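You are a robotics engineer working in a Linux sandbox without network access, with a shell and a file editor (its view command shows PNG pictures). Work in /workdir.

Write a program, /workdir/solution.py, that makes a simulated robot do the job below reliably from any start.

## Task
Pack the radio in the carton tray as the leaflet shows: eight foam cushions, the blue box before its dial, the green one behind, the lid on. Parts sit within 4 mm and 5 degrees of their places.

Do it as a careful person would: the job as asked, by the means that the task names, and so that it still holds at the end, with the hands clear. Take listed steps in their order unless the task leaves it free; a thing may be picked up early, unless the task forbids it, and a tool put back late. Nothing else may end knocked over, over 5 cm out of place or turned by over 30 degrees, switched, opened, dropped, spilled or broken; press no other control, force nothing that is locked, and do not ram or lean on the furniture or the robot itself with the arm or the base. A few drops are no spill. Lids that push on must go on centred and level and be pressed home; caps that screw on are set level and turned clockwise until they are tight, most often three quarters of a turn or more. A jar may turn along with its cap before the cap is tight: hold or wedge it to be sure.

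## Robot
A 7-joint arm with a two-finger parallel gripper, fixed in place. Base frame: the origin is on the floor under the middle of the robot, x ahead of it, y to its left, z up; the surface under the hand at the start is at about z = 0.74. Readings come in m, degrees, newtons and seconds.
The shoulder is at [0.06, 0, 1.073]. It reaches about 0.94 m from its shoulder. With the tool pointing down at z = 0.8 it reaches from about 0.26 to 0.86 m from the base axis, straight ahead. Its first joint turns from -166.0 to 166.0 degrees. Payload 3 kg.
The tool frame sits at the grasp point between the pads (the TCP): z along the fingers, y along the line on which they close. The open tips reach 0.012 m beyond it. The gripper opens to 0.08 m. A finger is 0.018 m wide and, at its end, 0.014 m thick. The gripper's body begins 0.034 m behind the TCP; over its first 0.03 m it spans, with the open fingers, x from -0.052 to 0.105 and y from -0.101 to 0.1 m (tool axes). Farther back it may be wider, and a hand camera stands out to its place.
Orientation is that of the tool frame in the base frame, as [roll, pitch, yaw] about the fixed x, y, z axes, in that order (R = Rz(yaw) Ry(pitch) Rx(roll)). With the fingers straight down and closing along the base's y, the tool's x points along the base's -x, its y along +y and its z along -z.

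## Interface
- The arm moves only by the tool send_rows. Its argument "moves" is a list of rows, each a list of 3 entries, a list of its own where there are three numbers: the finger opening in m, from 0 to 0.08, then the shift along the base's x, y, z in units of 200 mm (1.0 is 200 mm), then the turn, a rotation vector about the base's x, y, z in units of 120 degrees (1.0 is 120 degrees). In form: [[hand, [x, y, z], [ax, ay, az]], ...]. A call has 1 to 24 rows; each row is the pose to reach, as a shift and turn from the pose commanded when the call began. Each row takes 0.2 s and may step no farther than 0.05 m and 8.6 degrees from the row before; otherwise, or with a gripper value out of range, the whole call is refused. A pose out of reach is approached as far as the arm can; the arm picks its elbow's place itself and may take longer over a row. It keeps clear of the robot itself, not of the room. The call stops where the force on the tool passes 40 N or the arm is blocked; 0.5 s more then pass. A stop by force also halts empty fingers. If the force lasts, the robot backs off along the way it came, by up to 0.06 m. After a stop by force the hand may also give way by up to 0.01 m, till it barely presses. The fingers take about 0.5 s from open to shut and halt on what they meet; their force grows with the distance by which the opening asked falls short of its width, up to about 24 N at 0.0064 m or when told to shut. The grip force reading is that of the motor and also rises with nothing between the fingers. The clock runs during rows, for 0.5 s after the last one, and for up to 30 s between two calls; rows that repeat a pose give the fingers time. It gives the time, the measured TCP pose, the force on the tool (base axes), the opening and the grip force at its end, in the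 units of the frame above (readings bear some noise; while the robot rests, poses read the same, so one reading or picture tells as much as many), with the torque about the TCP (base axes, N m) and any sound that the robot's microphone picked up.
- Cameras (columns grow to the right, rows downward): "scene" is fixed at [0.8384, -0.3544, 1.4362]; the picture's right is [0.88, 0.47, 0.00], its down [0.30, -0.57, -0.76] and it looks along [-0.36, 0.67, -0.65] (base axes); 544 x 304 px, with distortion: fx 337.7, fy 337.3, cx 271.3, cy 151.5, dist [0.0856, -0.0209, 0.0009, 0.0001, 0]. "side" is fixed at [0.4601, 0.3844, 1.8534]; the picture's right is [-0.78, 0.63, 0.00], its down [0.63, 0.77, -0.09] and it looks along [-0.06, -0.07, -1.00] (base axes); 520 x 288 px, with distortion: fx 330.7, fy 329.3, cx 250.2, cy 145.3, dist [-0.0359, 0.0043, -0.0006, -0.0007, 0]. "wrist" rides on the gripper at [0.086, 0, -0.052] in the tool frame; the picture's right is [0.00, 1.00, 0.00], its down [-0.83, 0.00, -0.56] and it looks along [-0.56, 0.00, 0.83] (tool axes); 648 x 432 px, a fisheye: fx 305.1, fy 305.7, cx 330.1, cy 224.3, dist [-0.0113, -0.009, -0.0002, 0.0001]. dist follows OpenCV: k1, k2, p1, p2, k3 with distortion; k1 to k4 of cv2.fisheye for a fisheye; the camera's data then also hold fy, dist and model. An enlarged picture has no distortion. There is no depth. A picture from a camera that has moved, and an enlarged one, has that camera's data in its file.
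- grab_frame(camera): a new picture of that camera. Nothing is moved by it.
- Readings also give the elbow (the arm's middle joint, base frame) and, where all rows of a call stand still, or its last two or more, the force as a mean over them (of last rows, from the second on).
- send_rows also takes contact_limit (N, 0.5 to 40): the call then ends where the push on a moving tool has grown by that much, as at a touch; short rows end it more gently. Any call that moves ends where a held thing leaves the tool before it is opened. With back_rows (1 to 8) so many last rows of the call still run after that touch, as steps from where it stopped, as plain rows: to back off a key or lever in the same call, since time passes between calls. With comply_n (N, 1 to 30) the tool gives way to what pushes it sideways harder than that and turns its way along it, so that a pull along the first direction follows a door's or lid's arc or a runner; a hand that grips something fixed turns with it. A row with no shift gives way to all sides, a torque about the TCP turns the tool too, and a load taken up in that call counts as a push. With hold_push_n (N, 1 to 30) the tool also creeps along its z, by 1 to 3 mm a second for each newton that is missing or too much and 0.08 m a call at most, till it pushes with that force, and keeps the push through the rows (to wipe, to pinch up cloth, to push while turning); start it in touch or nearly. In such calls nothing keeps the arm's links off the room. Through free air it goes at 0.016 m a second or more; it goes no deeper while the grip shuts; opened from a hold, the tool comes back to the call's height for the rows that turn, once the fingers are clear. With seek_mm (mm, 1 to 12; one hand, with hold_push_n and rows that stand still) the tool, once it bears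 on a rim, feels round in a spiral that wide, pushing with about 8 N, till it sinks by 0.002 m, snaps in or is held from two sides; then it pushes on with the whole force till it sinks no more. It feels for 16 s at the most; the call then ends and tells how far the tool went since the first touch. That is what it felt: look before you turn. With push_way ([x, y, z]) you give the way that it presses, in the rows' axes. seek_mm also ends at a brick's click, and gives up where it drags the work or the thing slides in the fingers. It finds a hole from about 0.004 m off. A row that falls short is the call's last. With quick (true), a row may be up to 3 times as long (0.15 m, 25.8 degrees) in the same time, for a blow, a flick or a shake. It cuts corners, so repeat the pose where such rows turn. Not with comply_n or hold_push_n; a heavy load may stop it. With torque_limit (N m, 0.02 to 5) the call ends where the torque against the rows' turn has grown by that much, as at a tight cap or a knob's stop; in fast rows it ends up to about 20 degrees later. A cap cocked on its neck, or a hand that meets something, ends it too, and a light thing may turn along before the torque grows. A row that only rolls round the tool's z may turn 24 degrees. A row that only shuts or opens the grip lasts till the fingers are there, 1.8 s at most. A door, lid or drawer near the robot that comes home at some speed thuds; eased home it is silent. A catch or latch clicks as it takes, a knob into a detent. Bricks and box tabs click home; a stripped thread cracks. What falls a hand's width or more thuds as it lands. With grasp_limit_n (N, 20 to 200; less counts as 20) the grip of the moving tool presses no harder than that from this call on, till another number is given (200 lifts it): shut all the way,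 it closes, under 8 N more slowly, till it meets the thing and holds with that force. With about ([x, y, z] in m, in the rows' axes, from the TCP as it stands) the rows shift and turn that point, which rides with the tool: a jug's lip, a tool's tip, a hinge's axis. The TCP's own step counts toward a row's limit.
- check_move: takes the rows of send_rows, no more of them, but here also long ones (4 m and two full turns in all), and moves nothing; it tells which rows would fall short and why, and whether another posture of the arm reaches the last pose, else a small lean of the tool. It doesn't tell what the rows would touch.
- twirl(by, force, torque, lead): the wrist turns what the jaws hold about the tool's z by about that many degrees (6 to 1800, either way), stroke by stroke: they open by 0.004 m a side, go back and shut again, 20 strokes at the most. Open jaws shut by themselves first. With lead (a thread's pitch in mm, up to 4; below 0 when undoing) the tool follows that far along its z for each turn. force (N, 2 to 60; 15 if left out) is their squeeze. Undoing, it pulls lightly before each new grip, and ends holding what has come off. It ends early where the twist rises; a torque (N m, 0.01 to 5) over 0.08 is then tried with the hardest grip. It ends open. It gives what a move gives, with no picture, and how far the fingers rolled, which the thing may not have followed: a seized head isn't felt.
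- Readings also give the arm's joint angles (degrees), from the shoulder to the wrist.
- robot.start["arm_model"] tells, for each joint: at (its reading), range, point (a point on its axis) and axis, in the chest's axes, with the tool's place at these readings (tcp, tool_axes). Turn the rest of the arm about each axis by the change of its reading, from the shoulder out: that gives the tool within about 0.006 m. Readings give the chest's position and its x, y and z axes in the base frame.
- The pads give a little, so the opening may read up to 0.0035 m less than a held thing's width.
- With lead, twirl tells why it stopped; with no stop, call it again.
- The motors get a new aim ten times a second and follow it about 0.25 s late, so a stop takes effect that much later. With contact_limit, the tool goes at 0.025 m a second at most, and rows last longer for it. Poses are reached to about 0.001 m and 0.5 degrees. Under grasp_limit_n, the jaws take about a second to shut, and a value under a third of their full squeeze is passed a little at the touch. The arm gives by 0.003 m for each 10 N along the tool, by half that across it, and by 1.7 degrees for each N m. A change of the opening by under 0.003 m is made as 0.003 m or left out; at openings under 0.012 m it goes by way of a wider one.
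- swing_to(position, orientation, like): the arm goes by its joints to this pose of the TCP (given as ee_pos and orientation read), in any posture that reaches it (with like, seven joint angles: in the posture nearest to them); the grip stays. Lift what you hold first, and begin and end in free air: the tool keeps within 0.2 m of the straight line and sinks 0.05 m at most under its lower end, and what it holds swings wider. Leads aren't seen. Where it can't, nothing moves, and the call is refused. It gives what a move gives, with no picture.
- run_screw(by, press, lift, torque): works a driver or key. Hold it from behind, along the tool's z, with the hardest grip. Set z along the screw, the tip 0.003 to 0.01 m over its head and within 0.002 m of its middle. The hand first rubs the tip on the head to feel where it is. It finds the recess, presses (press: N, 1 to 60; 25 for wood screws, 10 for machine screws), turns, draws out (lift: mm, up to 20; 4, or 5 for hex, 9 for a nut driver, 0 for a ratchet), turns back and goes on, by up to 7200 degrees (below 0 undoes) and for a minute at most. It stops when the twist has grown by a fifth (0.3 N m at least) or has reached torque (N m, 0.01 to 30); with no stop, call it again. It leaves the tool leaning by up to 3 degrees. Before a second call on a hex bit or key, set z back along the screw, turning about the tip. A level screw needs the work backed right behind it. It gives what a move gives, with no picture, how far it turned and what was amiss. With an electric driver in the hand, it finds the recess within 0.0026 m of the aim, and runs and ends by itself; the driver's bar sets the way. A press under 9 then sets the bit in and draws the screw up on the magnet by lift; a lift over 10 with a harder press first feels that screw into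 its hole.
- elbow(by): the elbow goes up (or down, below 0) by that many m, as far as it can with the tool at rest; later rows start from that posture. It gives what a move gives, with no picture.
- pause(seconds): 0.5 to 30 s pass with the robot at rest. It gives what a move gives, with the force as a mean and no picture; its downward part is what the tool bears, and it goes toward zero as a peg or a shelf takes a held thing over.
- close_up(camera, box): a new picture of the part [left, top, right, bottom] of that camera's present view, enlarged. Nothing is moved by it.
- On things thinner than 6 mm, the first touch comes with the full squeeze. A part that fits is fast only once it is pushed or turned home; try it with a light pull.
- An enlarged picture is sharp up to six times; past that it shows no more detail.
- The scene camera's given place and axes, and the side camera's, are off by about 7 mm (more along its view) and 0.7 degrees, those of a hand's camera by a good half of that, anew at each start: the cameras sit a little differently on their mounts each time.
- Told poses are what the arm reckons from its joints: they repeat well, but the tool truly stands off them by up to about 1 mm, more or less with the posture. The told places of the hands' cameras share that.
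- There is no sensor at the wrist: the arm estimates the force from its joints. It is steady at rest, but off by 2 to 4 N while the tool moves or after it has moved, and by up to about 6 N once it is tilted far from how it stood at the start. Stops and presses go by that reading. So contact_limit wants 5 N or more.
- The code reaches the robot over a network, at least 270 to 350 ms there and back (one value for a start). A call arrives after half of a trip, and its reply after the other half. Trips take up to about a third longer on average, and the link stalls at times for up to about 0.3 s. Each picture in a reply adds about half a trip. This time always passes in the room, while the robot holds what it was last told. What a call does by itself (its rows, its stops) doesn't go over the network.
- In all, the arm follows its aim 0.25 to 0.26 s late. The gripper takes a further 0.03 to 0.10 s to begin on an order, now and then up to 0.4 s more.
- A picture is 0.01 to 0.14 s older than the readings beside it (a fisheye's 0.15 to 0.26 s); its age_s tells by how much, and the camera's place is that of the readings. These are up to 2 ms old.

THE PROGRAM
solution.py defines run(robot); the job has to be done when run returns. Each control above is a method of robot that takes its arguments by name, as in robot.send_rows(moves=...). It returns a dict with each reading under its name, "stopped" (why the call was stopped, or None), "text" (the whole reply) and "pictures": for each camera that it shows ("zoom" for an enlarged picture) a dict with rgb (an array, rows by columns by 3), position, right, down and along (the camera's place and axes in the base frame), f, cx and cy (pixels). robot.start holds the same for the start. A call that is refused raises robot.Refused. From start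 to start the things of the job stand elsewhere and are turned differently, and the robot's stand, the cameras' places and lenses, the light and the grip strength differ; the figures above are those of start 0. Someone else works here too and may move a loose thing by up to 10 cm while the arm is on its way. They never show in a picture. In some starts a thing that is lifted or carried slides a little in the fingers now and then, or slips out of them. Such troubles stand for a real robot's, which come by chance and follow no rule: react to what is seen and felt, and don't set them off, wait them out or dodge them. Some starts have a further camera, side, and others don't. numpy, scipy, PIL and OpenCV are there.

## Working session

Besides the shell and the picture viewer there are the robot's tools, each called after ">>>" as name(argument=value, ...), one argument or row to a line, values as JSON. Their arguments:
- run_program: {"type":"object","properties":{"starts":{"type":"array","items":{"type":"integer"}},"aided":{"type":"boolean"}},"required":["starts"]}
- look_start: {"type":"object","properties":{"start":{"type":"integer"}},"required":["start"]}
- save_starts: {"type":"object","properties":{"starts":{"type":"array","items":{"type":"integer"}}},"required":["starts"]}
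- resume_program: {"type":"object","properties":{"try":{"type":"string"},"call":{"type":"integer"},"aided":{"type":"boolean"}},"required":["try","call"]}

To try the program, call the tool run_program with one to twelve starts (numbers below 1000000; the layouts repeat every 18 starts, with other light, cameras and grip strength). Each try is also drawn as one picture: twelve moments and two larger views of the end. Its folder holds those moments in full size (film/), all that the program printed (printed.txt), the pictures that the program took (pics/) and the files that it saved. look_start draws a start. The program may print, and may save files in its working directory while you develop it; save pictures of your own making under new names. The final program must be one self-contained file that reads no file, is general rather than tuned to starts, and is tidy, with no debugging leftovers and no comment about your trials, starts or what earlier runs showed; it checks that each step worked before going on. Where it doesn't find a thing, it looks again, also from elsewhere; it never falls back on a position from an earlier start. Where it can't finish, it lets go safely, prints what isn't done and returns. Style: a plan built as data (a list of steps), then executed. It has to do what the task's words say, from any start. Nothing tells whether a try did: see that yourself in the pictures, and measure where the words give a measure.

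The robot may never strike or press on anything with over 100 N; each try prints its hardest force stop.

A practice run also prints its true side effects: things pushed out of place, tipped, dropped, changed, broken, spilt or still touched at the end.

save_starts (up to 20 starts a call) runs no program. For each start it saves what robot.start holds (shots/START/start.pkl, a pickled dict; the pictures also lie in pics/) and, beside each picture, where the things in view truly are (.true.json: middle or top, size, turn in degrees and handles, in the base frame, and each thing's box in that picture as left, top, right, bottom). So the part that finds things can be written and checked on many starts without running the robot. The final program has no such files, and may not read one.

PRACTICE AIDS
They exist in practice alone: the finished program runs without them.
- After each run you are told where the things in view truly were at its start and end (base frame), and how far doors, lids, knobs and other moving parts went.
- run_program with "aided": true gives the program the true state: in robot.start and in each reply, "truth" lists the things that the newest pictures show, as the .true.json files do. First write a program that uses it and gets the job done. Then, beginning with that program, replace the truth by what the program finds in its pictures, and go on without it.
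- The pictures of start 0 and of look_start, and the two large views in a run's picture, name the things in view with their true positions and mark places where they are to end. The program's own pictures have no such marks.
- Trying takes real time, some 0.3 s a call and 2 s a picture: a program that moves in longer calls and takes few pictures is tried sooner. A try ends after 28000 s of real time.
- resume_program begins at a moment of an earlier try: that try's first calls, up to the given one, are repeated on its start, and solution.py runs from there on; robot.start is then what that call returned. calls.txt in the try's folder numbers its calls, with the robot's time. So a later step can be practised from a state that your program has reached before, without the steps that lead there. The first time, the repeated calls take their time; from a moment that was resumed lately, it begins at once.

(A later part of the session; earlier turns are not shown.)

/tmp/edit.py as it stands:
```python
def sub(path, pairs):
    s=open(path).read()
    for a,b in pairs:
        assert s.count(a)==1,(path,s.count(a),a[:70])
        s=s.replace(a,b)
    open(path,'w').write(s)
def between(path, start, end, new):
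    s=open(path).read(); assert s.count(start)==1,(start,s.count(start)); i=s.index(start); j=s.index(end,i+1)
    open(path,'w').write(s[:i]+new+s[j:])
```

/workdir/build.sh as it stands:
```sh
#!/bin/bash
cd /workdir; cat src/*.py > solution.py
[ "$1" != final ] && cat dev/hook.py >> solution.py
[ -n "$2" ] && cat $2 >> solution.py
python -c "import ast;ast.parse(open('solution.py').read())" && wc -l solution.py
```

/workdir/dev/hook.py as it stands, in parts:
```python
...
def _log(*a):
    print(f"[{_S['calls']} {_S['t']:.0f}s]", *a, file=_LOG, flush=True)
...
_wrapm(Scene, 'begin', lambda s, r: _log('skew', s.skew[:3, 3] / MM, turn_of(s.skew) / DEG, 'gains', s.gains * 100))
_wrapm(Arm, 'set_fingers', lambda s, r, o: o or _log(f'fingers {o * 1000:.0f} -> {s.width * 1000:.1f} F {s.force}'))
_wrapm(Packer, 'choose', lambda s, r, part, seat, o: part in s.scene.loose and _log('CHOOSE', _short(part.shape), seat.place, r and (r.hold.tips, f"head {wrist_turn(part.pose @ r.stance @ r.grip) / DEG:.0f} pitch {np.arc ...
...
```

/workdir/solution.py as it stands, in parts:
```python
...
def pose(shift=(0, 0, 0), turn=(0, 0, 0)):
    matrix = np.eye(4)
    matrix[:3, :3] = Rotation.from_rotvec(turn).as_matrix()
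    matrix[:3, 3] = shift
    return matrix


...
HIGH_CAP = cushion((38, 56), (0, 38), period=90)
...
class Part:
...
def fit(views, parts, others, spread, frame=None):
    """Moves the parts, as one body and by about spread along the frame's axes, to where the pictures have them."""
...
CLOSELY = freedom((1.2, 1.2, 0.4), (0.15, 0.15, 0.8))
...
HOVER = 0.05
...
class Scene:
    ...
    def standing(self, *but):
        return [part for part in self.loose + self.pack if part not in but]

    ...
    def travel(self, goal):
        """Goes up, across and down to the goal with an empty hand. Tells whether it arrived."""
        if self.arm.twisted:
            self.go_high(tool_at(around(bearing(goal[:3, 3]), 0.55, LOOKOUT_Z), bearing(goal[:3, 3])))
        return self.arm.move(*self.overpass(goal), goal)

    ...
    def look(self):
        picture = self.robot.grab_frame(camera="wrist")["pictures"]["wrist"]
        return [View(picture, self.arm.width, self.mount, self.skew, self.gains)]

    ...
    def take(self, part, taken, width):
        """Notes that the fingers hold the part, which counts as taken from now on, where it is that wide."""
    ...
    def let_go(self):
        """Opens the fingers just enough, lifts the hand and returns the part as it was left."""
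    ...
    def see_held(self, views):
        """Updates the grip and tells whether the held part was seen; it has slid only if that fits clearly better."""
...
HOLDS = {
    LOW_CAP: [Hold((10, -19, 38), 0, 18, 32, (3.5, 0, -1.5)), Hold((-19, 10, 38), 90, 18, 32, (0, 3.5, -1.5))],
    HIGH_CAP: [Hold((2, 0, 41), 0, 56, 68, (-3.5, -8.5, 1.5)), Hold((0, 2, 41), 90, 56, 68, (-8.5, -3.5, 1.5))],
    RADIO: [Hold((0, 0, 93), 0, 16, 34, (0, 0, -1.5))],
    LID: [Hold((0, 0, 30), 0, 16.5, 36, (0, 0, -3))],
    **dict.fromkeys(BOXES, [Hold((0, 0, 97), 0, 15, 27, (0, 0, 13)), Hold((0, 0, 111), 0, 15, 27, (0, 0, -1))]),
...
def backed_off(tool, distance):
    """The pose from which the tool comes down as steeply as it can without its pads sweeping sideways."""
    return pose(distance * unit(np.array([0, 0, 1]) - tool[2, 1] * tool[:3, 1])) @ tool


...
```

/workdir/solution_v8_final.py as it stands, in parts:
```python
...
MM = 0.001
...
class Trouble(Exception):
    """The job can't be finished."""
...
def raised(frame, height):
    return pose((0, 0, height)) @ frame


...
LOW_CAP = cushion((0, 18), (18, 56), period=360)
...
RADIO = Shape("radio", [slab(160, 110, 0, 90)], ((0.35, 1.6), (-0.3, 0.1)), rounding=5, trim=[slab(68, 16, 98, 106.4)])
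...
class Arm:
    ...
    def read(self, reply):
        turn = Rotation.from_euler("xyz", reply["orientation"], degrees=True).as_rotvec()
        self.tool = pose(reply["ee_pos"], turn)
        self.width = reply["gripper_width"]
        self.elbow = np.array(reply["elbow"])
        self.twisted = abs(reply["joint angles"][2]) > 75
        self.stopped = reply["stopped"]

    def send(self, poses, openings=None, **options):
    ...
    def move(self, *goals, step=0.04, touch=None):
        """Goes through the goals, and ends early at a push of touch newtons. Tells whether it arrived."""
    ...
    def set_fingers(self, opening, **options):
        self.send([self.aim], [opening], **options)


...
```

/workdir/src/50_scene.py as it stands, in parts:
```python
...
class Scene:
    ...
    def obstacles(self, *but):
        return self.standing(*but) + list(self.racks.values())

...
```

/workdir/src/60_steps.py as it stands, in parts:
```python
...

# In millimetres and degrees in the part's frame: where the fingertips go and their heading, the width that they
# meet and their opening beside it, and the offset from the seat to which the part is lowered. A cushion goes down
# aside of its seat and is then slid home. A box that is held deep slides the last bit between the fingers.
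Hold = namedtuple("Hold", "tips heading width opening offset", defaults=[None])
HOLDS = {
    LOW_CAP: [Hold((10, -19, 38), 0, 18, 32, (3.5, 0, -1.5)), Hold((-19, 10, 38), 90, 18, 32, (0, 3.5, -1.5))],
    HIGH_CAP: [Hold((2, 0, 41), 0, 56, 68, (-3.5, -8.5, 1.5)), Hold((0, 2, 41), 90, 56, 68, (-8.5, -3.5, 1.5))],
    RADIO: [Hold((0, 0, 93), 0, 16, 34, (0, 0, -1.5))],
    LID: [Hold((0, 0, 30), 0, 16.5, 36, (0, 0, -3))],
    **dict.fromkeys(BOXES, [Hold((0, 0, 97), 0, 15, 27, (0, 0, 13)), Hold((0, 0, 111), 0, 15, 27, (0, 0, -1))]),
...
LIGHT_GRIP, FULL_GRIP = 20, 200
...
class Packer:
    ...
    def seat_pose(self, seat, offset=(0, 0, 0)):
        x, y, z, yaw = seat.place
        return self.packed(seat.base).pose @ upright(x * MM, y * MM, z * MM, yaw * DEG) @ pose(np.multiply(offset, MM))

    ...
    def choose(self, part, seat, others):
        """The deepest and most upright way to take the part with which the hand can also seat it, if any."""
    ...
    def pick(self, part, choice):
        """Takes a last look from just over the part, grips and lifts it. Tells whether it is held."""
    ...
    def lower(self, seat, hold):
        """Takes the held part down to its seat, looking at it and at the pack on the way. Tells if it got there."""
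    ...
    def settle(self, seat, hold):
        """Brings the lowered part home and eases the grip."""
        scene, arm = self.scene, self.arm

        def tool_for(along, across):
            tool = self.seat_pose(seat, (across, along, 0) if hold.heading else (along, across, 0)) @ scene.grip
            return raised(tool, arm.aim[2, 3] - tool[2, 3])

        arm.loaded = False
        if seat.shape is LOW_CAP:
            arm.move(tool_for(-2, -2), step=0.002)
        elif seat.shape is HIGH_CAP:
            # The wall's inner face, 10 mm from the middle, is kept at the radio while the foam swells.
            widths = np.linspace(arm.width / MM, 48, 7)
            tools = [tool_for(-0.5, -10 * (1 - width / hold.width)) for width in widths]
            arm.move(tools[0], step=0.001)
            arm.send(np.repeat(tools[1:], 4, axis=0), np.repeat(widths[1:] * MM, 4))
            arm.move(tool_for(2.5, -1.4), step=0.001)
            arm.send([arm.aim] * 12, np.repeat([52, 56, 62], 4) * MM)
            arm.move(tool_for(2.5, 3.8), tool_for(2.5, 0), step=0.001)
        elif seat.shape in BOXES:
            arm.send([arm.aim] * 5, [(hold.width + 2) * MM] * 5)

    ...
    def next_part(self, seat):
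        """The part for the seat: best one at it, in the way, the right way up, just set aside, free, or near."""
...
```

```bash
cd /workdir; grep -n -E "Hold = |hold\.[a-z]*ease|hold\.eas|eased|hold\.squee|49" runs/013_start0/solution.py | cut -c1-180 | head; grep -n -A22 "def lower" runs/013_start0/solution.py | cut -c1-150 | head -50; for r in 069 070 071 072; do echo $r; tail -n +1680 runs/${r}_*/solution.py | tail -n 14 | cut -c1-170; done | tail -40
```

```text
722:Hold = namedtuple("Hold", "tips heading width opening light aside", defaults=[None, (0, 0)])
725:    HIGH_CAP: [Hold((2, 0, 41), 0, 56, 68, 49, (-2.5, -7.5)), Hold((0, 2, 41), 90, 56, 68, 49, (-7.5, -2.5))],
831:    def lower(self, seat, choice):
832-        """Takes the held part down to its seat, looking at each stop; tells whether it got there."""
833-        scene, arm = self.scene, self.arm
834-
835-        def tool_for(height):
836-            return self.seat_pose(seat, choice.turn, (*choice.hold.aside, height)) @ scene.grip
837-
838-        scene.travel(tool_for(seat.stops[0]))
839-        for _ in range(4):
840-            for height, next_height in zip(seat.stops, seat.stops[1:] + (-1.5,)):
841-                if not self.observe():
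842-                    return False
843-                arm.move(tool_for(height), free=False)
844-                if not arm.move(tool_for(next_height), touch=7, free=False):
845-                    break
846-            if arm.tool[2, 3] < tool_for(4)[2, 3]:
847-                return True
848-            arm.move(raised(arm.aim, tool_for(seat.stops[0])[2, 3] - arm.aim[2, 3]), step=0.02, free=False)
849-        return False
850-
851-    def settle(self, seat, choice):
852-        """Lets a cushion swell in the fingers on its seat, then slides it home in that light grip."""
853-        scene, arm = self.scene, self.arm
069
070
071
072
```

```bash
cd /workdir; cat > dev/x3.py <<'E'
RESUME='/workdir/runs/080_start1313/state13.pkl'
def _others(packer):
    T=packer.scene.robot.grab_frame(camera='scene').get('truth') or []
    return [(np.array(x['centre'])*1000).round().astype(int).tolist() for x in T if x['name'][:4] in('foam','red ') and x['centre'][2]>0.8]
def _exp(packer, seat):
    scene, arm = packer.scene, packer.arm
    part = packer.next_part(seat); choice = packer.choose(part, seat, scene.obstacles(part)); hold = choice.hold
    packer.pick(part, choice); packer.lower(seat, hold); arm.loaded=False
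    def tool_for(along, across):
        tool = packer.seat_pose(seat, (across, along, 0) if hold.heading else (along, across, 0)) @ scene.grip
        return raised(tool, arm.aim[2, 3] - tool[2, 3])
    w0=arm.width/MM; start=arm.aim.copy(); last=_others(packer); _log('X',last)
    for n in range(60):
        widths = np.linspace(w0, 48, 7)
        tools = [tool_for(-0.5, -10 * (1 - width / hold.width)) for width in widths]
        arm.move(tools[0], step=0.001); a=(arm.width*1000,arm.force)
        if n==0:
            for t,w in zip(tools[1:],widths[1:]):
                for k in range(2):
                    r=scene.robot.send_rows(moves=[[float(w*MM),((t[:3,3]-arm.aim[:3,3])/0.2).tolist(),[0,0,0]]]); arm.read(r); arm.aim=t.copy(); arm.opening=w*MM
                    _log('X asked',round(w,1),'w',r['gripper_width'],r['gripper_force'],r['contact_force'],r['stopped'])
        else: arm.send(np.repeat(tools[1:], 4, axis=0), np.repeat(widths[1:] * MM, 4))
        b=(arm.width*1000,arm.force,arm.stopped)
        arm.send([start]*2); arm.set_fingers(0, grasp_limit_n=FULL_GRIP)
        now=_others(packer) if n%3==2 or b[2] else last
        _log('X',n,'%.1f'%a[0],a[1],'%.1f'%b[0],b[1],b[2] or '','%.1f'%(arm.width*1000),now if now!=last else ''); last=now
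        if arm.width<0.01: break
    raise Trouble('dev')
_S['override']={'high cushion 4':_exp}
E
./build.sh dev dev/x3.py
```

```text
1715 solution.py
```

>>> resume_program(
  try="runs/080_start1313",
  call=290,
  aided=true,
)

```text
start 1313: the program ran to its end; ended at 1433 s after 296 calls; force stops 0; side effects: none; picture: runs/081_start1313/film.png
truly, at the start (base frame, m): shallow carton tray middle [0.521, 0.489, 0.757], turned -9.0 degrees; foam cushion cap middle [0.106, 0.692, 0.777], turned -53.0 degrees; foam cushion cap middle [0.161, 0.618, 0.777], turned 37.0 degrees; foam cushion cap middle [0.216, 0.545, 0.777], turned 127.0 degrees; foam cushion cap middle [0.296, 0.605, 0.777], turned -143.0 degrees; foam cushion cap middle [0.241, 0.678, 0.777], turned 169.0 degrees; foam cushion cap middle [0.186, 0.752, 0.777], turned -97.0 degrees; foam cushion cap middle [0.321, 0.738, 0.777], turned -5.0 degrees; foam cushion cap middle [0.376, 0.665, 0.777], turned 81.0 degrees; red table radio middle [0.588, 0.209, 0.802], turned -53.0 degrees; blue lead box middle [0.659, 0.114, 0.811], turned 37.0 degrees; green aerial box middle [0.685, 0.079, 0.811], turned 37.0 degrees; carton lid with a handle middle [0.755, 0.285, 0.773], turned -53.0 degrees; board for the radio middle [0.701, 0.233, 0.755], turned -53.0 degrees
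truly, at the end (base frame, m): shallow carton tray middle [0.521, 0.486, 0.757], turned -8.0 degrees; foam cushion cap middle [0.585, 0.431, 0.772], turned 82.0 degrees; foam cushion cap middle [0.445, 0.45, 0.772], turned -8.0 degrees; foam cushion cap middle [0.457, 0.541, 0.772], turned -98.0 degrees; foam cushion cap middle [0.598, 0.522, 0.772], turned 172.0 degrees; foam cushion cap middle [0.601, 0.52, 0.842], turned 155.0 degrees; foam cushion cap middle [0.459, 0.719, 0.775], turned 131.0 degrees; foam cushion cap middle [0.585, 0.431, 0.842], turned 149.0 degrees; foam cushion cap middle [0.173, 0.092, 0.074], turned 16.0 degrees; red table radio middle [0.522, 0.485, 0.815], turned -8.0 degrees; blue lead box middle [0.512, 0.422, 0.804], turned -8.0 degrees; green aerial box middle [0.531, 0.549, 0.804], turned -8.0 degrees; carton lid with a handle middle [0.755, 0.285, 0.773], turned -53.0 degrees; leaflet for the packed radio middle [0.716, 0.665, 0.873], turned -44.0 degrees; board for foam cushions middle [0.257, 0.69, 0.744], turned -53.0 degrees
Stopped because dev. Not done: high cushion 4, tuck in the cushions, lid
```

```bash
cd /workdir; grep -E "\] X|STOP|END" runs/081_start1313/log.txt | cut -c1-190 | awk 'NR<=16 || /STOP|\[\[|END/ || NR%8==0'
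```

```text
[19 726s] X [[597, 523, 842], [457, 552, 843], [584, 433, 842], [444, 455, 842], [521, 489, 815]]
[21 730s] X asked 28.9 w 0.0281 2.8 [0.0, -0.2, 0.6] None
[22 731s] X asked 28.9 w 0.0304 11.5 [-0.8, 0.4, 0.4] None
[23 732s] X asked 32.7 w 0.0334 8.0 [-0.4, 0.1, 0.8] None
[24 733s] X asked 32.7 w 0.0334 8.3 [-0.4, 0.1, 1.1] None
[25 735s] X asked 36.6 w 0.0369 2.9 [0.8, -0.8, -1.3] None
[26 736s] X asked 36.6 w 0.0372 4.5 [0.7, -0.8, -1.4] None
[27 738s] X asked 40.4 w 0.041 2.1 [1.6, -1.2, 1.2] None
[28 739s] X asked 40.4 w 0.0403 3.2 [1.3, -1.3, 0.0] None
[29 740s] X asked 44.2 w 0.041 2.5 [1.7, 0.2, 1.6] None
[30 742s] X asked 44.2 w 0.0437 1.7 [1.0, 0.0, -0.4] None
[31 743s] X asked 48.0 w 0.0479 1.6 [1.0, 1.0, -0.3] None
[32 744s] X asked 48.0 w 0.0483 1.6 [1.0, 1.1, -0.2] None
[34 747s] X 0 25.1 [0.6 1.2 1. ] 48.3 [ 1.   1.1 -0.2]  26.2 
[38 758s] X 1 25.1 [-1.   1.3 -0.2] 47.9 [-1.3 -0.2  0.9]  25.5 
[43 769s] X 2 25.1 [-1.5  0.5 -1.5] 47.1 [-0.9  0.3 -0.9]  25.5 [[597, 522, 842], [456, 552, 842], [584, 432, 842], [445, 453, 842], [521, 487, 815]]
[56 804s] X 5 25.1 [-0.3 -1.1  1.6] 48.3 [ 0.5 -0.4  1.3]  26.2 [[597, 522, 842], [456, 552, 842], [584, 432, 842], [445, 452, 842], [521, 487, 815]]
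[69 840s] X 8 25.1 [-1.1 -0.2  0.4] 48.3 [-1.5  1.6  0.3]  25.5 [[598, 521, 842], [456, 552, 842], [585, 432, 842], [445, 452, 842], [522, 487, 815]]
[77 863s] X 10 25.1 [ 0.9 -0.4  0.1] 47.5 [-1.2 -1.  -0.1]  25.8 
[82 875s] X 11 25.1 [-1.7 -0.3 -0.3] 48.6 [-1.3 -1.5  0. ]  25.1 [[598, 521, 842], [457, 552, 842], [585, 432, 842], [446, 451, 842], [522, 487, 815]]
[95 910s] X 14 25.1 [-2.6  2.4  0.8] 47.9 [-1.2  1.1 -0.9]  25.5 [[598, 521, 842], [456, 552, 842], [585, 432, 842], [446, 451, 842], [522, 487, 815]]
[108 943s] X 17 25.1 [-0.6 -0.8  0.3] 48.3 [0.1 0.9 0.6]  25.1 [[599, 521, 842], [457, 552, 842], [585, 432, 842], [446, 450, 842], [522, 487, 815]]
[112 954s] X 18 25.1 [-0.2 -1.  -0.6] 47.9 [-0.5 -0.3 -0.5]  25.5 
[121 978s] X 20 25.1 [-1.7  0.1  1.7] 47.9 [-0.9  0.5 -0.8]  25.1 [[599, 521, 842], [456, 552, 842], [585, 432, 842], [446, 450, 842], [522, 487, 815]]
[134 1011s] X 23 25.1 [-0.5 -1.1 -0.2] 47.5 [ 0.7 -1.1 -0.2]  25.5 [[599, 521, 842], [456, 552, 842], [585, 432, 842], [446, 449, 842], [522, 487, 815]]
[147 1045s] X 26 25.1 [-1.7 -0.2  0. ] 47.9 [-1.8  0.5 -1.4]  25.1 [[599, 521, 842], [456, 552, 842], [585, 431, 842], [446, 449, 842], [522, 486, 815]]
[160 1079s] X 29 25.1 [-0.3  0.4  0.3] 48.3 [-2.7 -0.2  0.7]  26.2 [[599, 521, 842], [457, 551, 842], [585, 431, 842], [446, 449, 842], [522, 486, 815]]
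[173 1113s] X 32 25.1 [-2.2  0.   1.5] 47.9 [-1.2  0.6  0. ]  25.5 [[599, 521, 842], [456, 552, 842], [585, 431, 842], [446, 448, 842], [522, 486, 815]]
[181 1136s] X 34 25.1 [0.  0.5 1.2] 48.3 [0.2 0.7 1. ]  25.5 
[186 1147s] X 35 25.1 [ 0.2 -0.6  0.9] 48.3 [ 0.6  1.5 -0.1]  25.1 [[600, 521, 842], [456, 552, 842], [585, 431, 842], [446, 448, 842], [522, 486, 815]]
[212 1216s] X 41 25.1 [0.2 1.9 1. ] 48.3 [0.1 1.3 0.2]  25.5 [[600, 521, 842], [457, 551, 842], [585, 431, 842], [446, 448, 842], [522, 486, 815]]
[216 1227s] X 42 25.1 [ 1.   0.9 -0.7] 48.3 [ 0.9 -0.3 -0.8]  26.2 
[225 1250s] X 44 25.1 [0.1 0.9 1.5] 47.9 [ 1.3 -0.3 -0.9]  25.1 [[600, 521, 842], [456, 551, 842], [585, 432, 842], [445, 448, 842], [522, 486, 815]]
[238 1286s] X 47 25.1 [-1.6 -0.1  2.4] 47.9 [-1.2 -0.3  1.1]  26.2 [[600, 520, 842], [456, 552, 842], [585, 432, 842], [446, 448, 842], [522, 486, 815]]
[251 1320s] X 50 25.1 [-2.  -0.3 -0.4] 47.9 [0.  1.  0.7]  25.5 [[600, 520, 842], [456, 552, 842], [585, 431, 842], [446, 448, 842], [522, 486, 815]]
[264 1355s] X 53 25.1 [-0.7 -0.4 -0.2] 47.9 [-1.5 -0.6  0.1]  25.5 [[601, 520, 842], [456, 551, 842], [585, 431, 842], [446, 447, 843], [522, 486, 815]]
[277 1390s] X 56 25.5 [ 1.  -1.2 -1.5] 48.3 [ 1.4 -1.2  0.1]  25.5 [[601, 520, 842], [456, 551, 842], [585, 431, 842], [446, 446, 843], [522, 485, 815]]
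[280 1400s] STOP row 2: the held thing left the tool [454.2 552.9 868.4] F [-0.6, -0.7, -1.6] w 0.0464
[281 1401s] X 57 25.1 [-0.4 -1.4  0.3] 47.5 [-1.3 -1.7 -1.4]  25.8 
[282 1403s] STOP  [456.8 549.9 868.8] F [-0.8, -1.7, -0.6] w 0.0251 heard: thud
[290 1425s] X 59 25.5 [-3.9  2.4  1.4] 48.3 [-0.4 -0.8 -0.5]  25.1 [[601, 520, 842], [456, 551, 842], [585, 431, 842], [522, 485, 815]]
[291 1427s] STOP row 1: touch [455.1 552.2 867.1] F [-0.9, -1.5, -1.1] w 0.0251
[294 1431s] END real 2176 cpu 4
```

```bash
cd /workdir; cp -r src src_v9; ./build.sh final; cp solution.py solution_v9_final.py; cat > dev/x4.py <<'E'
RESUME='/workdir/runs/080_start1313/state13.pkl'
def _exp(packer, seat):
    scene, arm = packer.scene, packer.arm
    part = packer.next_part(seat)
    for hold,asks in ((HOLDS[HIGH_CAP][1],(51,48,45,42,38)),):
      choice = packer.choose(part, seat, scene.obstacles(part)); hold = choice.hold
      for ask in asks:
        arm.opening=hold.opening*MM; grasp=part.pose@choice.stance@choice.grip
        scene.travel(backed_off(grasp,HOVER)); part.pose=fit(scene.look(),[part],scene.standing(part),CLOSELY).parts[0].pose
        taken=Part(choice.shape,part.pose@choice.stance); grasp=taken.pose@choice.grip; arm.move(grasp,touch=8)
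        def state(tag):
            r=scene.robot.pause(seconds=0.5); _log('X',ask,tag,r['gripper_width'],r['gripper_force'],r['contact_force']); arm.width=r['gripper_width']
        arm.set_fingers(ask*MM); _log('X',ask,'at once',arm.width); state('closed')
        scene.take(part,taken,hold.width*MM); arm.loaded=False; arm.move(raised(arm.aim,0.05),step=0.012); state('lifted')
        scene.see_held(scene.look())
        top=arm.aim.copy(); arm.move(pose((0.06,-0.06,0.03))@top@pose(turn=(0,0,0.8)),top); state('waved')
        scene.see_held(scene.look())
        arm.move(grasp); arm.send([arm.aim]*4,[(ask+4)*MM]*4); state('eased')
        part=scene.let_go(); scene.loose.append(part)
    raise Trouble('dev')
_S['override']={'high cushion 4':_exp}
E
./build.sh dev dev/x4.py
```

```text
1529 solution.py
1707 solution.py
```

>>> resume_program(
  try="runs/080_start1313",
  call=290,
  aided=true,
)

```text
start 1313: the program ran to its end; ended at 833 s after 88 calls; force stops 0; side effects: none; picture: runs/082_start1313/film.png
truly, at the start (base frame, m): shallow carton tray middle [0.521, 0.489, 0.757], turned -9.0 degrees; foam cushion cap middle [0.106, 0.692, 0.777], turned -53.0 degrees; foam cushion cap middle [0.161, 0.618, 0.777], turned 37.0 degrees; foam cushion cap middle [0.216, 0.545, 0.777], turned 127.0 degrees; foam cushion cap middle [0.296, 0.605, 0.777], turned -143.0 degrees; foam cushion cap middle [0.241, 0.678, 0.777], turned 169.0 degrees; foam cushion cap middle [0.186, 0.752, 0.777], turned -97.0 degrees; foam cushion cap middle [0.321, 0.738, 0.777], turned -5.0 degrees; foam cushion cap middle [0.376, 0.665, 0.777], turned 81.0 degrees; red table radio middle [0.588, 0.209, 0.802], turned -53.0 degrees; blue lead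 box middle [0.659, 0.114, 0.811], turned 37.0 degrees; green aerial box middle [0.685, 0.079, 0.811], turned 37.0 degrees; carton lid with a handle middle [0.755, 0.285, 0.773], turned -53.0 degrees; board for the radio middle [0.701, 0.233, 0.755], turned -53.0 degrees
truly, at the end (base frame, m): shallow carton tray middle [0.522, 0.49, 0.757], turned -9.0 degrees; foam cushion cap middle [0.585, 0.434, 0.772], turned 81.0 degrees; foam cushion cap middle [0.445, 0.455, 0.772], turned -9.0 degrees; foam cushion cap middle [0.458, 0.546, 0.772], turned -99.0 degrees; foam cushion cap middle [0.597, 0.523, 0.842], turned -169.0 degrees; foam cushion cap middle [0.181, 0.749, 0.777], turned -59.0 degrees; foam cushion cap middle [0.584, 0.433, 0.842], turned 172.0 degrees; foam cushion cap middle [0.444, 0.455, 0.842], turned 173.0 degrees; red table radio middle [0.521, 0.489, 0.815], turned -9.0 degrees; blue lead box middle [0.512, 0.426, 0.804], turned -9.0 degrees; green aerial box middle [0.532, 0.552, 0.804], turned -9.0 degrees; carton lid with a handle middle [0.755, 0.285, 0.773], turned -53.0 degrees; board for foam cushions middle [0.257, 0.69, 0.744], turned -53.0 degrees
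Stopped because dev. Not done: high cushion 4, tuck in the cushions, lid
```

```bash
cd /workdir; grep -E "\] X|STOP|END|see_held|Error" runs/082_start1313/log.txt | cut -c1-150
```

```text
[9 706s] STOP row 1: the held thing left the tool [182.9 753.2 802. ] F [-2.8, -0.4, 1.5] w 0.0509
[9 706s] X 51 at once 0.0509
[10 708s] X 51 closed 0.0513 2.7 [-2.5, -0.6, 0.8]
[12 711s] X 51 lifted 0.0509 0.9 [-1.7, 0.1, 0.1]
[13 711s]   v5 see_held highx1 0.75/109 moved [0.4 1.3 0.4][ 0.1  0.1 -0.6] 
[15 717s] X 51 waved 0.0509 0.6 [-0.4, 1.3, -1.3]
[16 717s]   v6 see_held highx1 0.74/109 moved [-0.1 -0.1 -0.3][ 0.1 -0.1  0. ] 
[19 722s] X 51 eased 0.0555 3.6 [-0.6, -1.3, -1.5]
[25 732s] STOP row 1: the held thing left the tool [182.3 751.8 802.1] F [-0.5, -0.8, 1.0] w 0.0479
[25 732s] X 48 at once 0.0479
[26 734s] X 48 closed 0.0479 1.4 [-0.4, -1.3, -0.2]
[28 737s] X 48 lifted 0.0479 1.2 [0.0, -1.9, -1.8]
[29 737s]   v8 see_held highx1 0.74/109 moved [0.4 1.  0.1][-0.5  0.1 -0.6] 
[31 743s] X 48 waved 0.0479 1.2 [-0.8, -0.3, -1.0]
[32 743s]   v9 see_held highx1 0.75/109 moved [-0.   0.2 -0.3][ 0.  -0.  -0.1] 
[35 748s] X 48 eased 0.0521 0.6 [-1.1, 0.2, 1.1]
[41 758s] STOP row 1: the held thing left the tool [181.  751.8 802.2] F [-0.2, 0.3, -1.7] w 0.0441
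[41 758s] X 45 at once 0.0441
[42 759s] X 45 closed 0.0441 1.9 [0.0, 0.3, -1.9]
[44 763s] X 45 lifted 0.0441 2.3 [-1.6, 0.9, -1.5]
[45 763s]   v11 see_held highx1 0.74/109 moved [ 0.1  0.8 -0.1][ 0.3 -0.  -0.2] 
[47 768s] X 45 waved 0.0441 1.8 [-1.2, 0.3, 1.8]
[48 768s]   v12 see_held highx1 0.74/109 moved [0.1 0.  0. ][ 0.1  0.  -0. ] 
[51 774s] X 45 eased 0.0483 2.2 [-1.3, -0.1, -0.6]
[57 784s] STOP row 1: the held thing left the tool [180.3 751.3 803.2] F [-0.5, -1.6, 3.3] w 0.0403
[57 784s] X 42 at once 0.0403
[58 785s] X 42 closed 0.0414 3.4 [-0.5, -1.7, 1.6]
[60 789s] X 42 lifted 0.0414 3.2 [0.5, -0.9, 1.4]
[61 789s]   v14 see_held highx1 0.72/109 moved [-0.1  0.7  0. ][-0.1 -0.  -0.4] 
[63 795s] X 42 waved 0.0414 2.7 [0.6, -0.1, -0.4]
[64 795s]   v15 see_held highx1 0.72/109 moved [0.1 0.5 0.2][-0.1  0.  -0. ] 
[67 801s] X 42 eased 0.0456 2.0 [-0.2, 0.7, 1.8]
[73 811s] STOP row 1: the held thing left the tool [179.6 750.3 802.4] F [-2.1, -1.8, 4.4] w 0.0312
[73 811s] X 38 at once 0.0312
[74 812s] X 38 closed 0.0315 11.7 [-2.6, -1.6, 2.3]
[76 816s] X 38 lifted 0.0388 4.0 [-3.3, 0.0, -2.1]
[77 816s]   v17 see_held highx1 0.76/109 moved [-0.1  0.7 -0.2][ 0.1 -0.  -0.4] 
[79 822s] X 38 waved 0.0388 3.7 [-0.6, -0.9, -0.6]
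[80 822s]   v18 see_held highx1 0.75/109 moved [ 0.   0.2 -0.2][-0. -0. -0.] 
[83 827s] X 38 eased 0.0426 2.8 [-0.5, -1.1, -0.3]
[86 832s] END real 214 cpu 4
```

```bash
cd /workdir; cat > dev/x5.py <<'E'
RESUME='/workdir/runs/080_start1313/state13.pkl'
def _others(packer):
    T=packer.scene.robot.grab_frame(camera='scene').get('truth') or []
    T=[x for x in T if x['name'][:4] in('foam','red ') and x['centre'][2]>0.8]
    return [(np.array(x['centre'])*1000).round().astype(int).tolist() for x in T], [x['tilt'] for x in T]
def _exp(packer, seat):
    scene, arm = packer.scene, packer.arm
    part = packer.next_part(seat); choice = packer.choose(part, seat, scene.obstacles(part)); hold = choice.hold
    packer.pick(part, choice); packer.lower(seat, hold); arm.loaded=False
    def tool_for(along, across):
        tool = packer.seat_pose(seat, (across, along, 0) if hold.heading else (along, across, 0)) @ scene.grip
        return raised(tool, arm.aim[2, 3] - tool[2, 3])
    w0=arm.width/MM; start=arm.aim.copy(); _log('X',*_others(packer))
    for n in range(30):
        widths = np.linspace(w0, 48, 7)[1:]
        tools = [tool_for(-3.5, -3.5-10 * (1 - width / hold.width)) for width in widths]
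        arm.send(np.repeat(tools, 4, axis=0), np.repeat(widths * MM, 4))
        b=(arm.width*1000,arm.stopped); o=_others(packer) if n%2==0 else ('','')
        arm.move(tool_for(-0.5,-1.4), step=0.001); c=arm.stopped
        arm.send([start]*2); arm.set_fingers(0, grasp_limit_n=FULL_GRIP)
        _log('X',n,'%.1f'%b[0],b[1] or '',c or '','%.1f'%(arm.width*1000),*o)
        if arm.width<0.01: break
    scene.see_held(scene.look())
    raise Trouble('dev')
_S['override']={'high cushion 4':_exp}
E
./build.sh dev dev/x5.py
```

```text
1711 solution.py
```

>>> resume_program(
  try="runs/080_start1313",
  call=290,
  aided=true,
)

```text
start 1313: the program ran to its end; ended at 1085 s after 161 calls; force stops 0; side effects: none; picture: runs/083_start1313/film.png
truly, at the start (base frame, m): shallow carton tray middle [0.521, 0.489, 0.757], turned -9.0 degrees; foam cushion cap middle [0.106, 0.692, 0.777], turned -53.0 degrees; foam cushion cap middle [0.161, 0.618, 0.777], turned 37.0 degrees; foam cushion cap middle [0.216, 0.545, 0.777], turned 127.0 degrees; foam cushion cap middle [0.296, 0.605, 0.777], turned -143.0 degrees; foam cushion cap middle [0.241, 0.678, 0.777], turned 169.0 degrees; foam cushion cap middle [0.186, 0.752, 0.777], turned -97.0 degrees; foam cushion cap middle [0.321, 0.738, 0.777], turned -5.0 degrees; foam cushion cap middle [0.376, 0.665, 0.777], turned 81.0 degrees; red table radio middle [0.588, 0.209, 0.802], turned -53.0 degrees; blue lead box middle [0.659, 0.114, 0.811], turned 37.0 degrees; green aerial box middle [0.685, 0.079, 0.811], turned 37.0 degrees; carton lid with a handle middle [0.755, 0.285, 0.773], turned -53.0 degrees; board for the radio middle [0.701, 0.233, 0.755], turned -53.0 degrees
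truly, at the end (base frame, m): shallow carton tray middle [0.522, 0.489, 0.757], turned -8.0 degrees; foam cushion cap middle [0.585, 0.433, 0.772], turned 82.0 degrees; foam cushion cap middle [0.445, 0.453, 0.772], turned -8.0 degrees; foam cushion cap middle [0.458, 0.544, 0.772], turned -98.0 degrees; foam cushion cap middle [0.599, 0.524, 0.772], turned 172.0 degrees; foam cushion cap middle [0.6, 0.522, 0.842], turned 116.0 degrees; foam cushion cap middle [0.482, 0.614, 0.765], turned 5.0 degrees; foam cushion cap middle [0.586, 0.431, 0.842], turned 113.0 degrees; foam cushion cap middle [0.446, 0.45, 0.842], turned 108.0 degrees; red table radio middle [0.522, 0.487, 0.815], turned -8.0 degrees; blue lead box middle [0.512, 0.424, 0.804], turned -8.0 degrees; green aerial box middle [0.532, 0.551, 0.804], turned -9.0 degrees; carton lid with a handle middle [0.755, 0.285, 0.773], turned -53.0 degrees; leaflet for the packed radio middle [0.716, 0.665, 0.873], turned -44.0 degrees; board for foam cushions middle [0.257, 0.69, 0.744], turned -53.0 degrees
Stopped because dev. Not done: high cushion 4, tuck in the cushions, lid
```

```bash
cd /workdir; grep -E "\] X.*\[\[|STOP|END|see_held|Error" runs/083_start1313/log.txt | cut -c1-170
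```

```text
[16 721s]   v5 see_held highx1 0.79/107 moved [ 1.7  0.4 -0.3][ 0.2  0.8 -0.8] 
[19 726s] X [[597, 523, 842], [456, 552, 843], [584, 433, 842], [444, 455, 842], [521, 489, 815]] [90, 90, 90, 90, 0]
[24 739s] X 0 46.0   26.2 [[597, 523, 842], [458, 547, 842], [584, 433, 842], [444, 455, 842], [521, 489, 815]] [90, 86, 90, 90, 0]
[33 763s] X 2 47.9   25.1 [[597, 523, 842], [459, 547, 842], [584, 433, 842], [444, 454, 842], [521, 489, 815]] [90, 86, 90, 90, 0]
[42 786s] X 4 47.9   25.1 [[598, 523, 842], [459, 547, 842], [584, 433, 842], [445, 454, 842], [521, 489, 815]] [90, 87, 90, 90, 0]
[51 809s] X 6 57.8   29.6 [[598, 522, 842], [459, 547, 842], [585, 433, 842], [445, 453, 842], [522, 488, 815]] [90, 86, 90, 90, 0]
[59 831s] STOP row 2: the held thing left the tool [457.6 551.6 868.7] F [-1.3, -2.2, -0.1] w 0.0483
[60 832s] X 8 47.9   25.5 [[599, 522, 842], [458, 547, 842], [585, 432, 842], [446, 453, 842], [522, 488, 815]] [90, 86, 90, 90, 0]
[69 856s] X 10 48.3   25.5 [[599, 522, 842], [459, 547, 842], [585, 432, 842], [446, 453, 842], [522, 488, 815]] [90, 87, 90, 90, 0]
[78 879s] X 12 47.9   25.5 [[599, 522, 842], [458, 547, 842], [586, 432, 842], [446, 452, 842], [522, 488, 815]] [90, 88, 90, 90, 0]
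[87 902s] X 14 47.9   25.5 [[599, 522, 842], [460, 546, 842], [586, 432, 842], [446, 451, 842], [522, 488, 815]] [90, 85, 90, 90, 0]
[96 925s] X 16 47.9   27.4 [[600, 522, 842], [459, 547, 842], [586, 432, 842], [446, 451, 842], [522, 488, 815]] [90, 85, 90, 90, 0]
[105 949s] X 18 43.3   25.5 [[600, 522, 842], [459, 547, 842], [586, 431, 842], [446, 451, 842], [522, 488, 815]] [90, 86, 90, 90, 0]
[114 971s] X 20 47.9   25.5 [[600, 522, 842], [459, 546, 842], [586, 431, 842], [446, 451, 842], [523, 488, 815]] [90, 86, 90, 90, 0]
[123 996s] X 22 47.9   25.5 [[600, 522, 842], [458, 547, 842], [586, 431, 842], [446, 450, 842], [522, 488, 815]] [90, 86, 90, 90, 0]
[132 1019s] X 24 47.9   25.5 [[600, 522, 842], [457, 547, 842], [586, 431, 842], [446, 450, 842], [522, 487, 815]] [90, 85, 90, 90, 0]
[141 1042s] X 26 48.3   30.4 [[600, 522, 842], [458, 547, 842], [586, 431, 842], [446, 450, 842], [522, 487, 815]] [90, 87, 90, 90, 0]
[150 1064s] X 28 47.9   25.1 [[600, 522, 842], [459, 547, 842], [586, 431, 842], [446, 450, 842], [523, 487, 815]] [90, 85, 90, 90, 0]
[155 1077s]   v6 see_held highx1 0.79/116 moved [-2.4  0.1  1.8][0.1 0.4 0.4] 
[156 1079s] STOP row 1: touch [457.7 553.4 868.4] F [-1.4, -0.6, 1.9] w 0.0251
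[159 1083s] END real 1175 cpu 3
```

```bash
cd /workdir; cat > /tmp/e2.py <<'E'
exec(open('/tmp/edit.py').read())
f='/workdir/src/60_steps.py'
between(f,"# In millimetres and degrees in the part's frame","    RADIO: [Hold",'''# In millimetres and degrees in the part's frame: where the fingertips go and their heading, the width that they
# meet, their opening beside it, the offset from the seat to which the part is lowered, and the opening that holds it.
# A cushion goes down aside of its seat and is then slid home; a high one is held lightly, since crushed foam jolts
# the radio as it springs back. A box that is held deep slides the last bit between the fingers.
Hold = namedtuple("Hold", "tips heading width opening offset squeeze", defaults=[None, 0])
HOLDS = {
    LOW_CAP: [Hold((10, -19, 38), 0, 18, 32, (3.5, 0, -1.5)), Hold((-19, 10, 38), 90, 18, 32, (0, 3.5, -1.5))],
    HIGH_CAP: [Hold((2, 0, 41), 0, 56, 68, (-3.5, -5, 1), 48), Hold((0, 2, 41), 90, 56, 68, (-5, -3.5, 1), 48)],
''')
between(f,"            # The wall's inner face, 10 mm from the middle","            arm.move(tool_for(2.5, -1.4), step=0.001)","")
sub(f,[("arm.set_fingers(0, grasp_limit_n=","arm.set_fingers(hold.squeeze * MM, grasp_limit_n=")])
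sub('/workdir/dev/hook.py',[("lambda s, r, o: o or _log(","lambda s, r, o: (o and o != 0.048) or _log(")])
E
python3 /tmp/e2.py; awk 'length>120{print FILENAME": "FNR}' src/*.py; grep -n -A22 "def settle" src/60_steps.py | tail -12; ./build.sh dev
echo; echo "real drops by step:"; for f in runs/0[2-8]*/log.txt; do awk '/STEP/{s=$5" "$6} /left the tool/ && !/MEDDLE/ && / w 0.0( |$)/{print s}' $f; done | sort | uniq -c
echo "big slides:"; grep -h see_held runs/0[4-8]*/log.txt | sed 's/.*see_held //; s/\[/ /g; s/\]/ /g' | awk '{n[$1]++; if($4*$4+$6*$6>6 || $8*$8>6) b[$1]++} END{for(k in n) print k,n[k],b[k]+0}'
```

```text
278-        elif seat.shape is HIGH_CAP:
279-            arm.move(tool_for(2.5, -1.4), step=0.001)
280-            arm.send([arm.aim] * 12, np.repeat([52, 56, 62], 4) * MM)
281-            arm.move(tool_for(2.5, 3.8), tool_for(2.5, 0), step=0.001)
282-        elif seat.shape in BOXES:
283-            arm.send([arm.aim] * 5, [(hold.width + 2) * MM] * 5)
284-
285-    def set_down(self, place):
286-        scene, arm = self.scene, self.arm
287-        scene.carry(raised(place @ scene.grip, HOVER))
288-        scene.see_held(scene.look())
289-        arm.move(raised(place @ scene.grip, HOVER / 2))
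1682 solution.py

real drops by step:
      6 blue box
      4 green box
      6 high cushion
      4 lid 
      7 low cushion
      3 radio 
big slides:
highx1 261 26
radiox1 57 3
bluex1 113 4
greenx1 118 2
lowx1 236 52
lidx1 160 18
```

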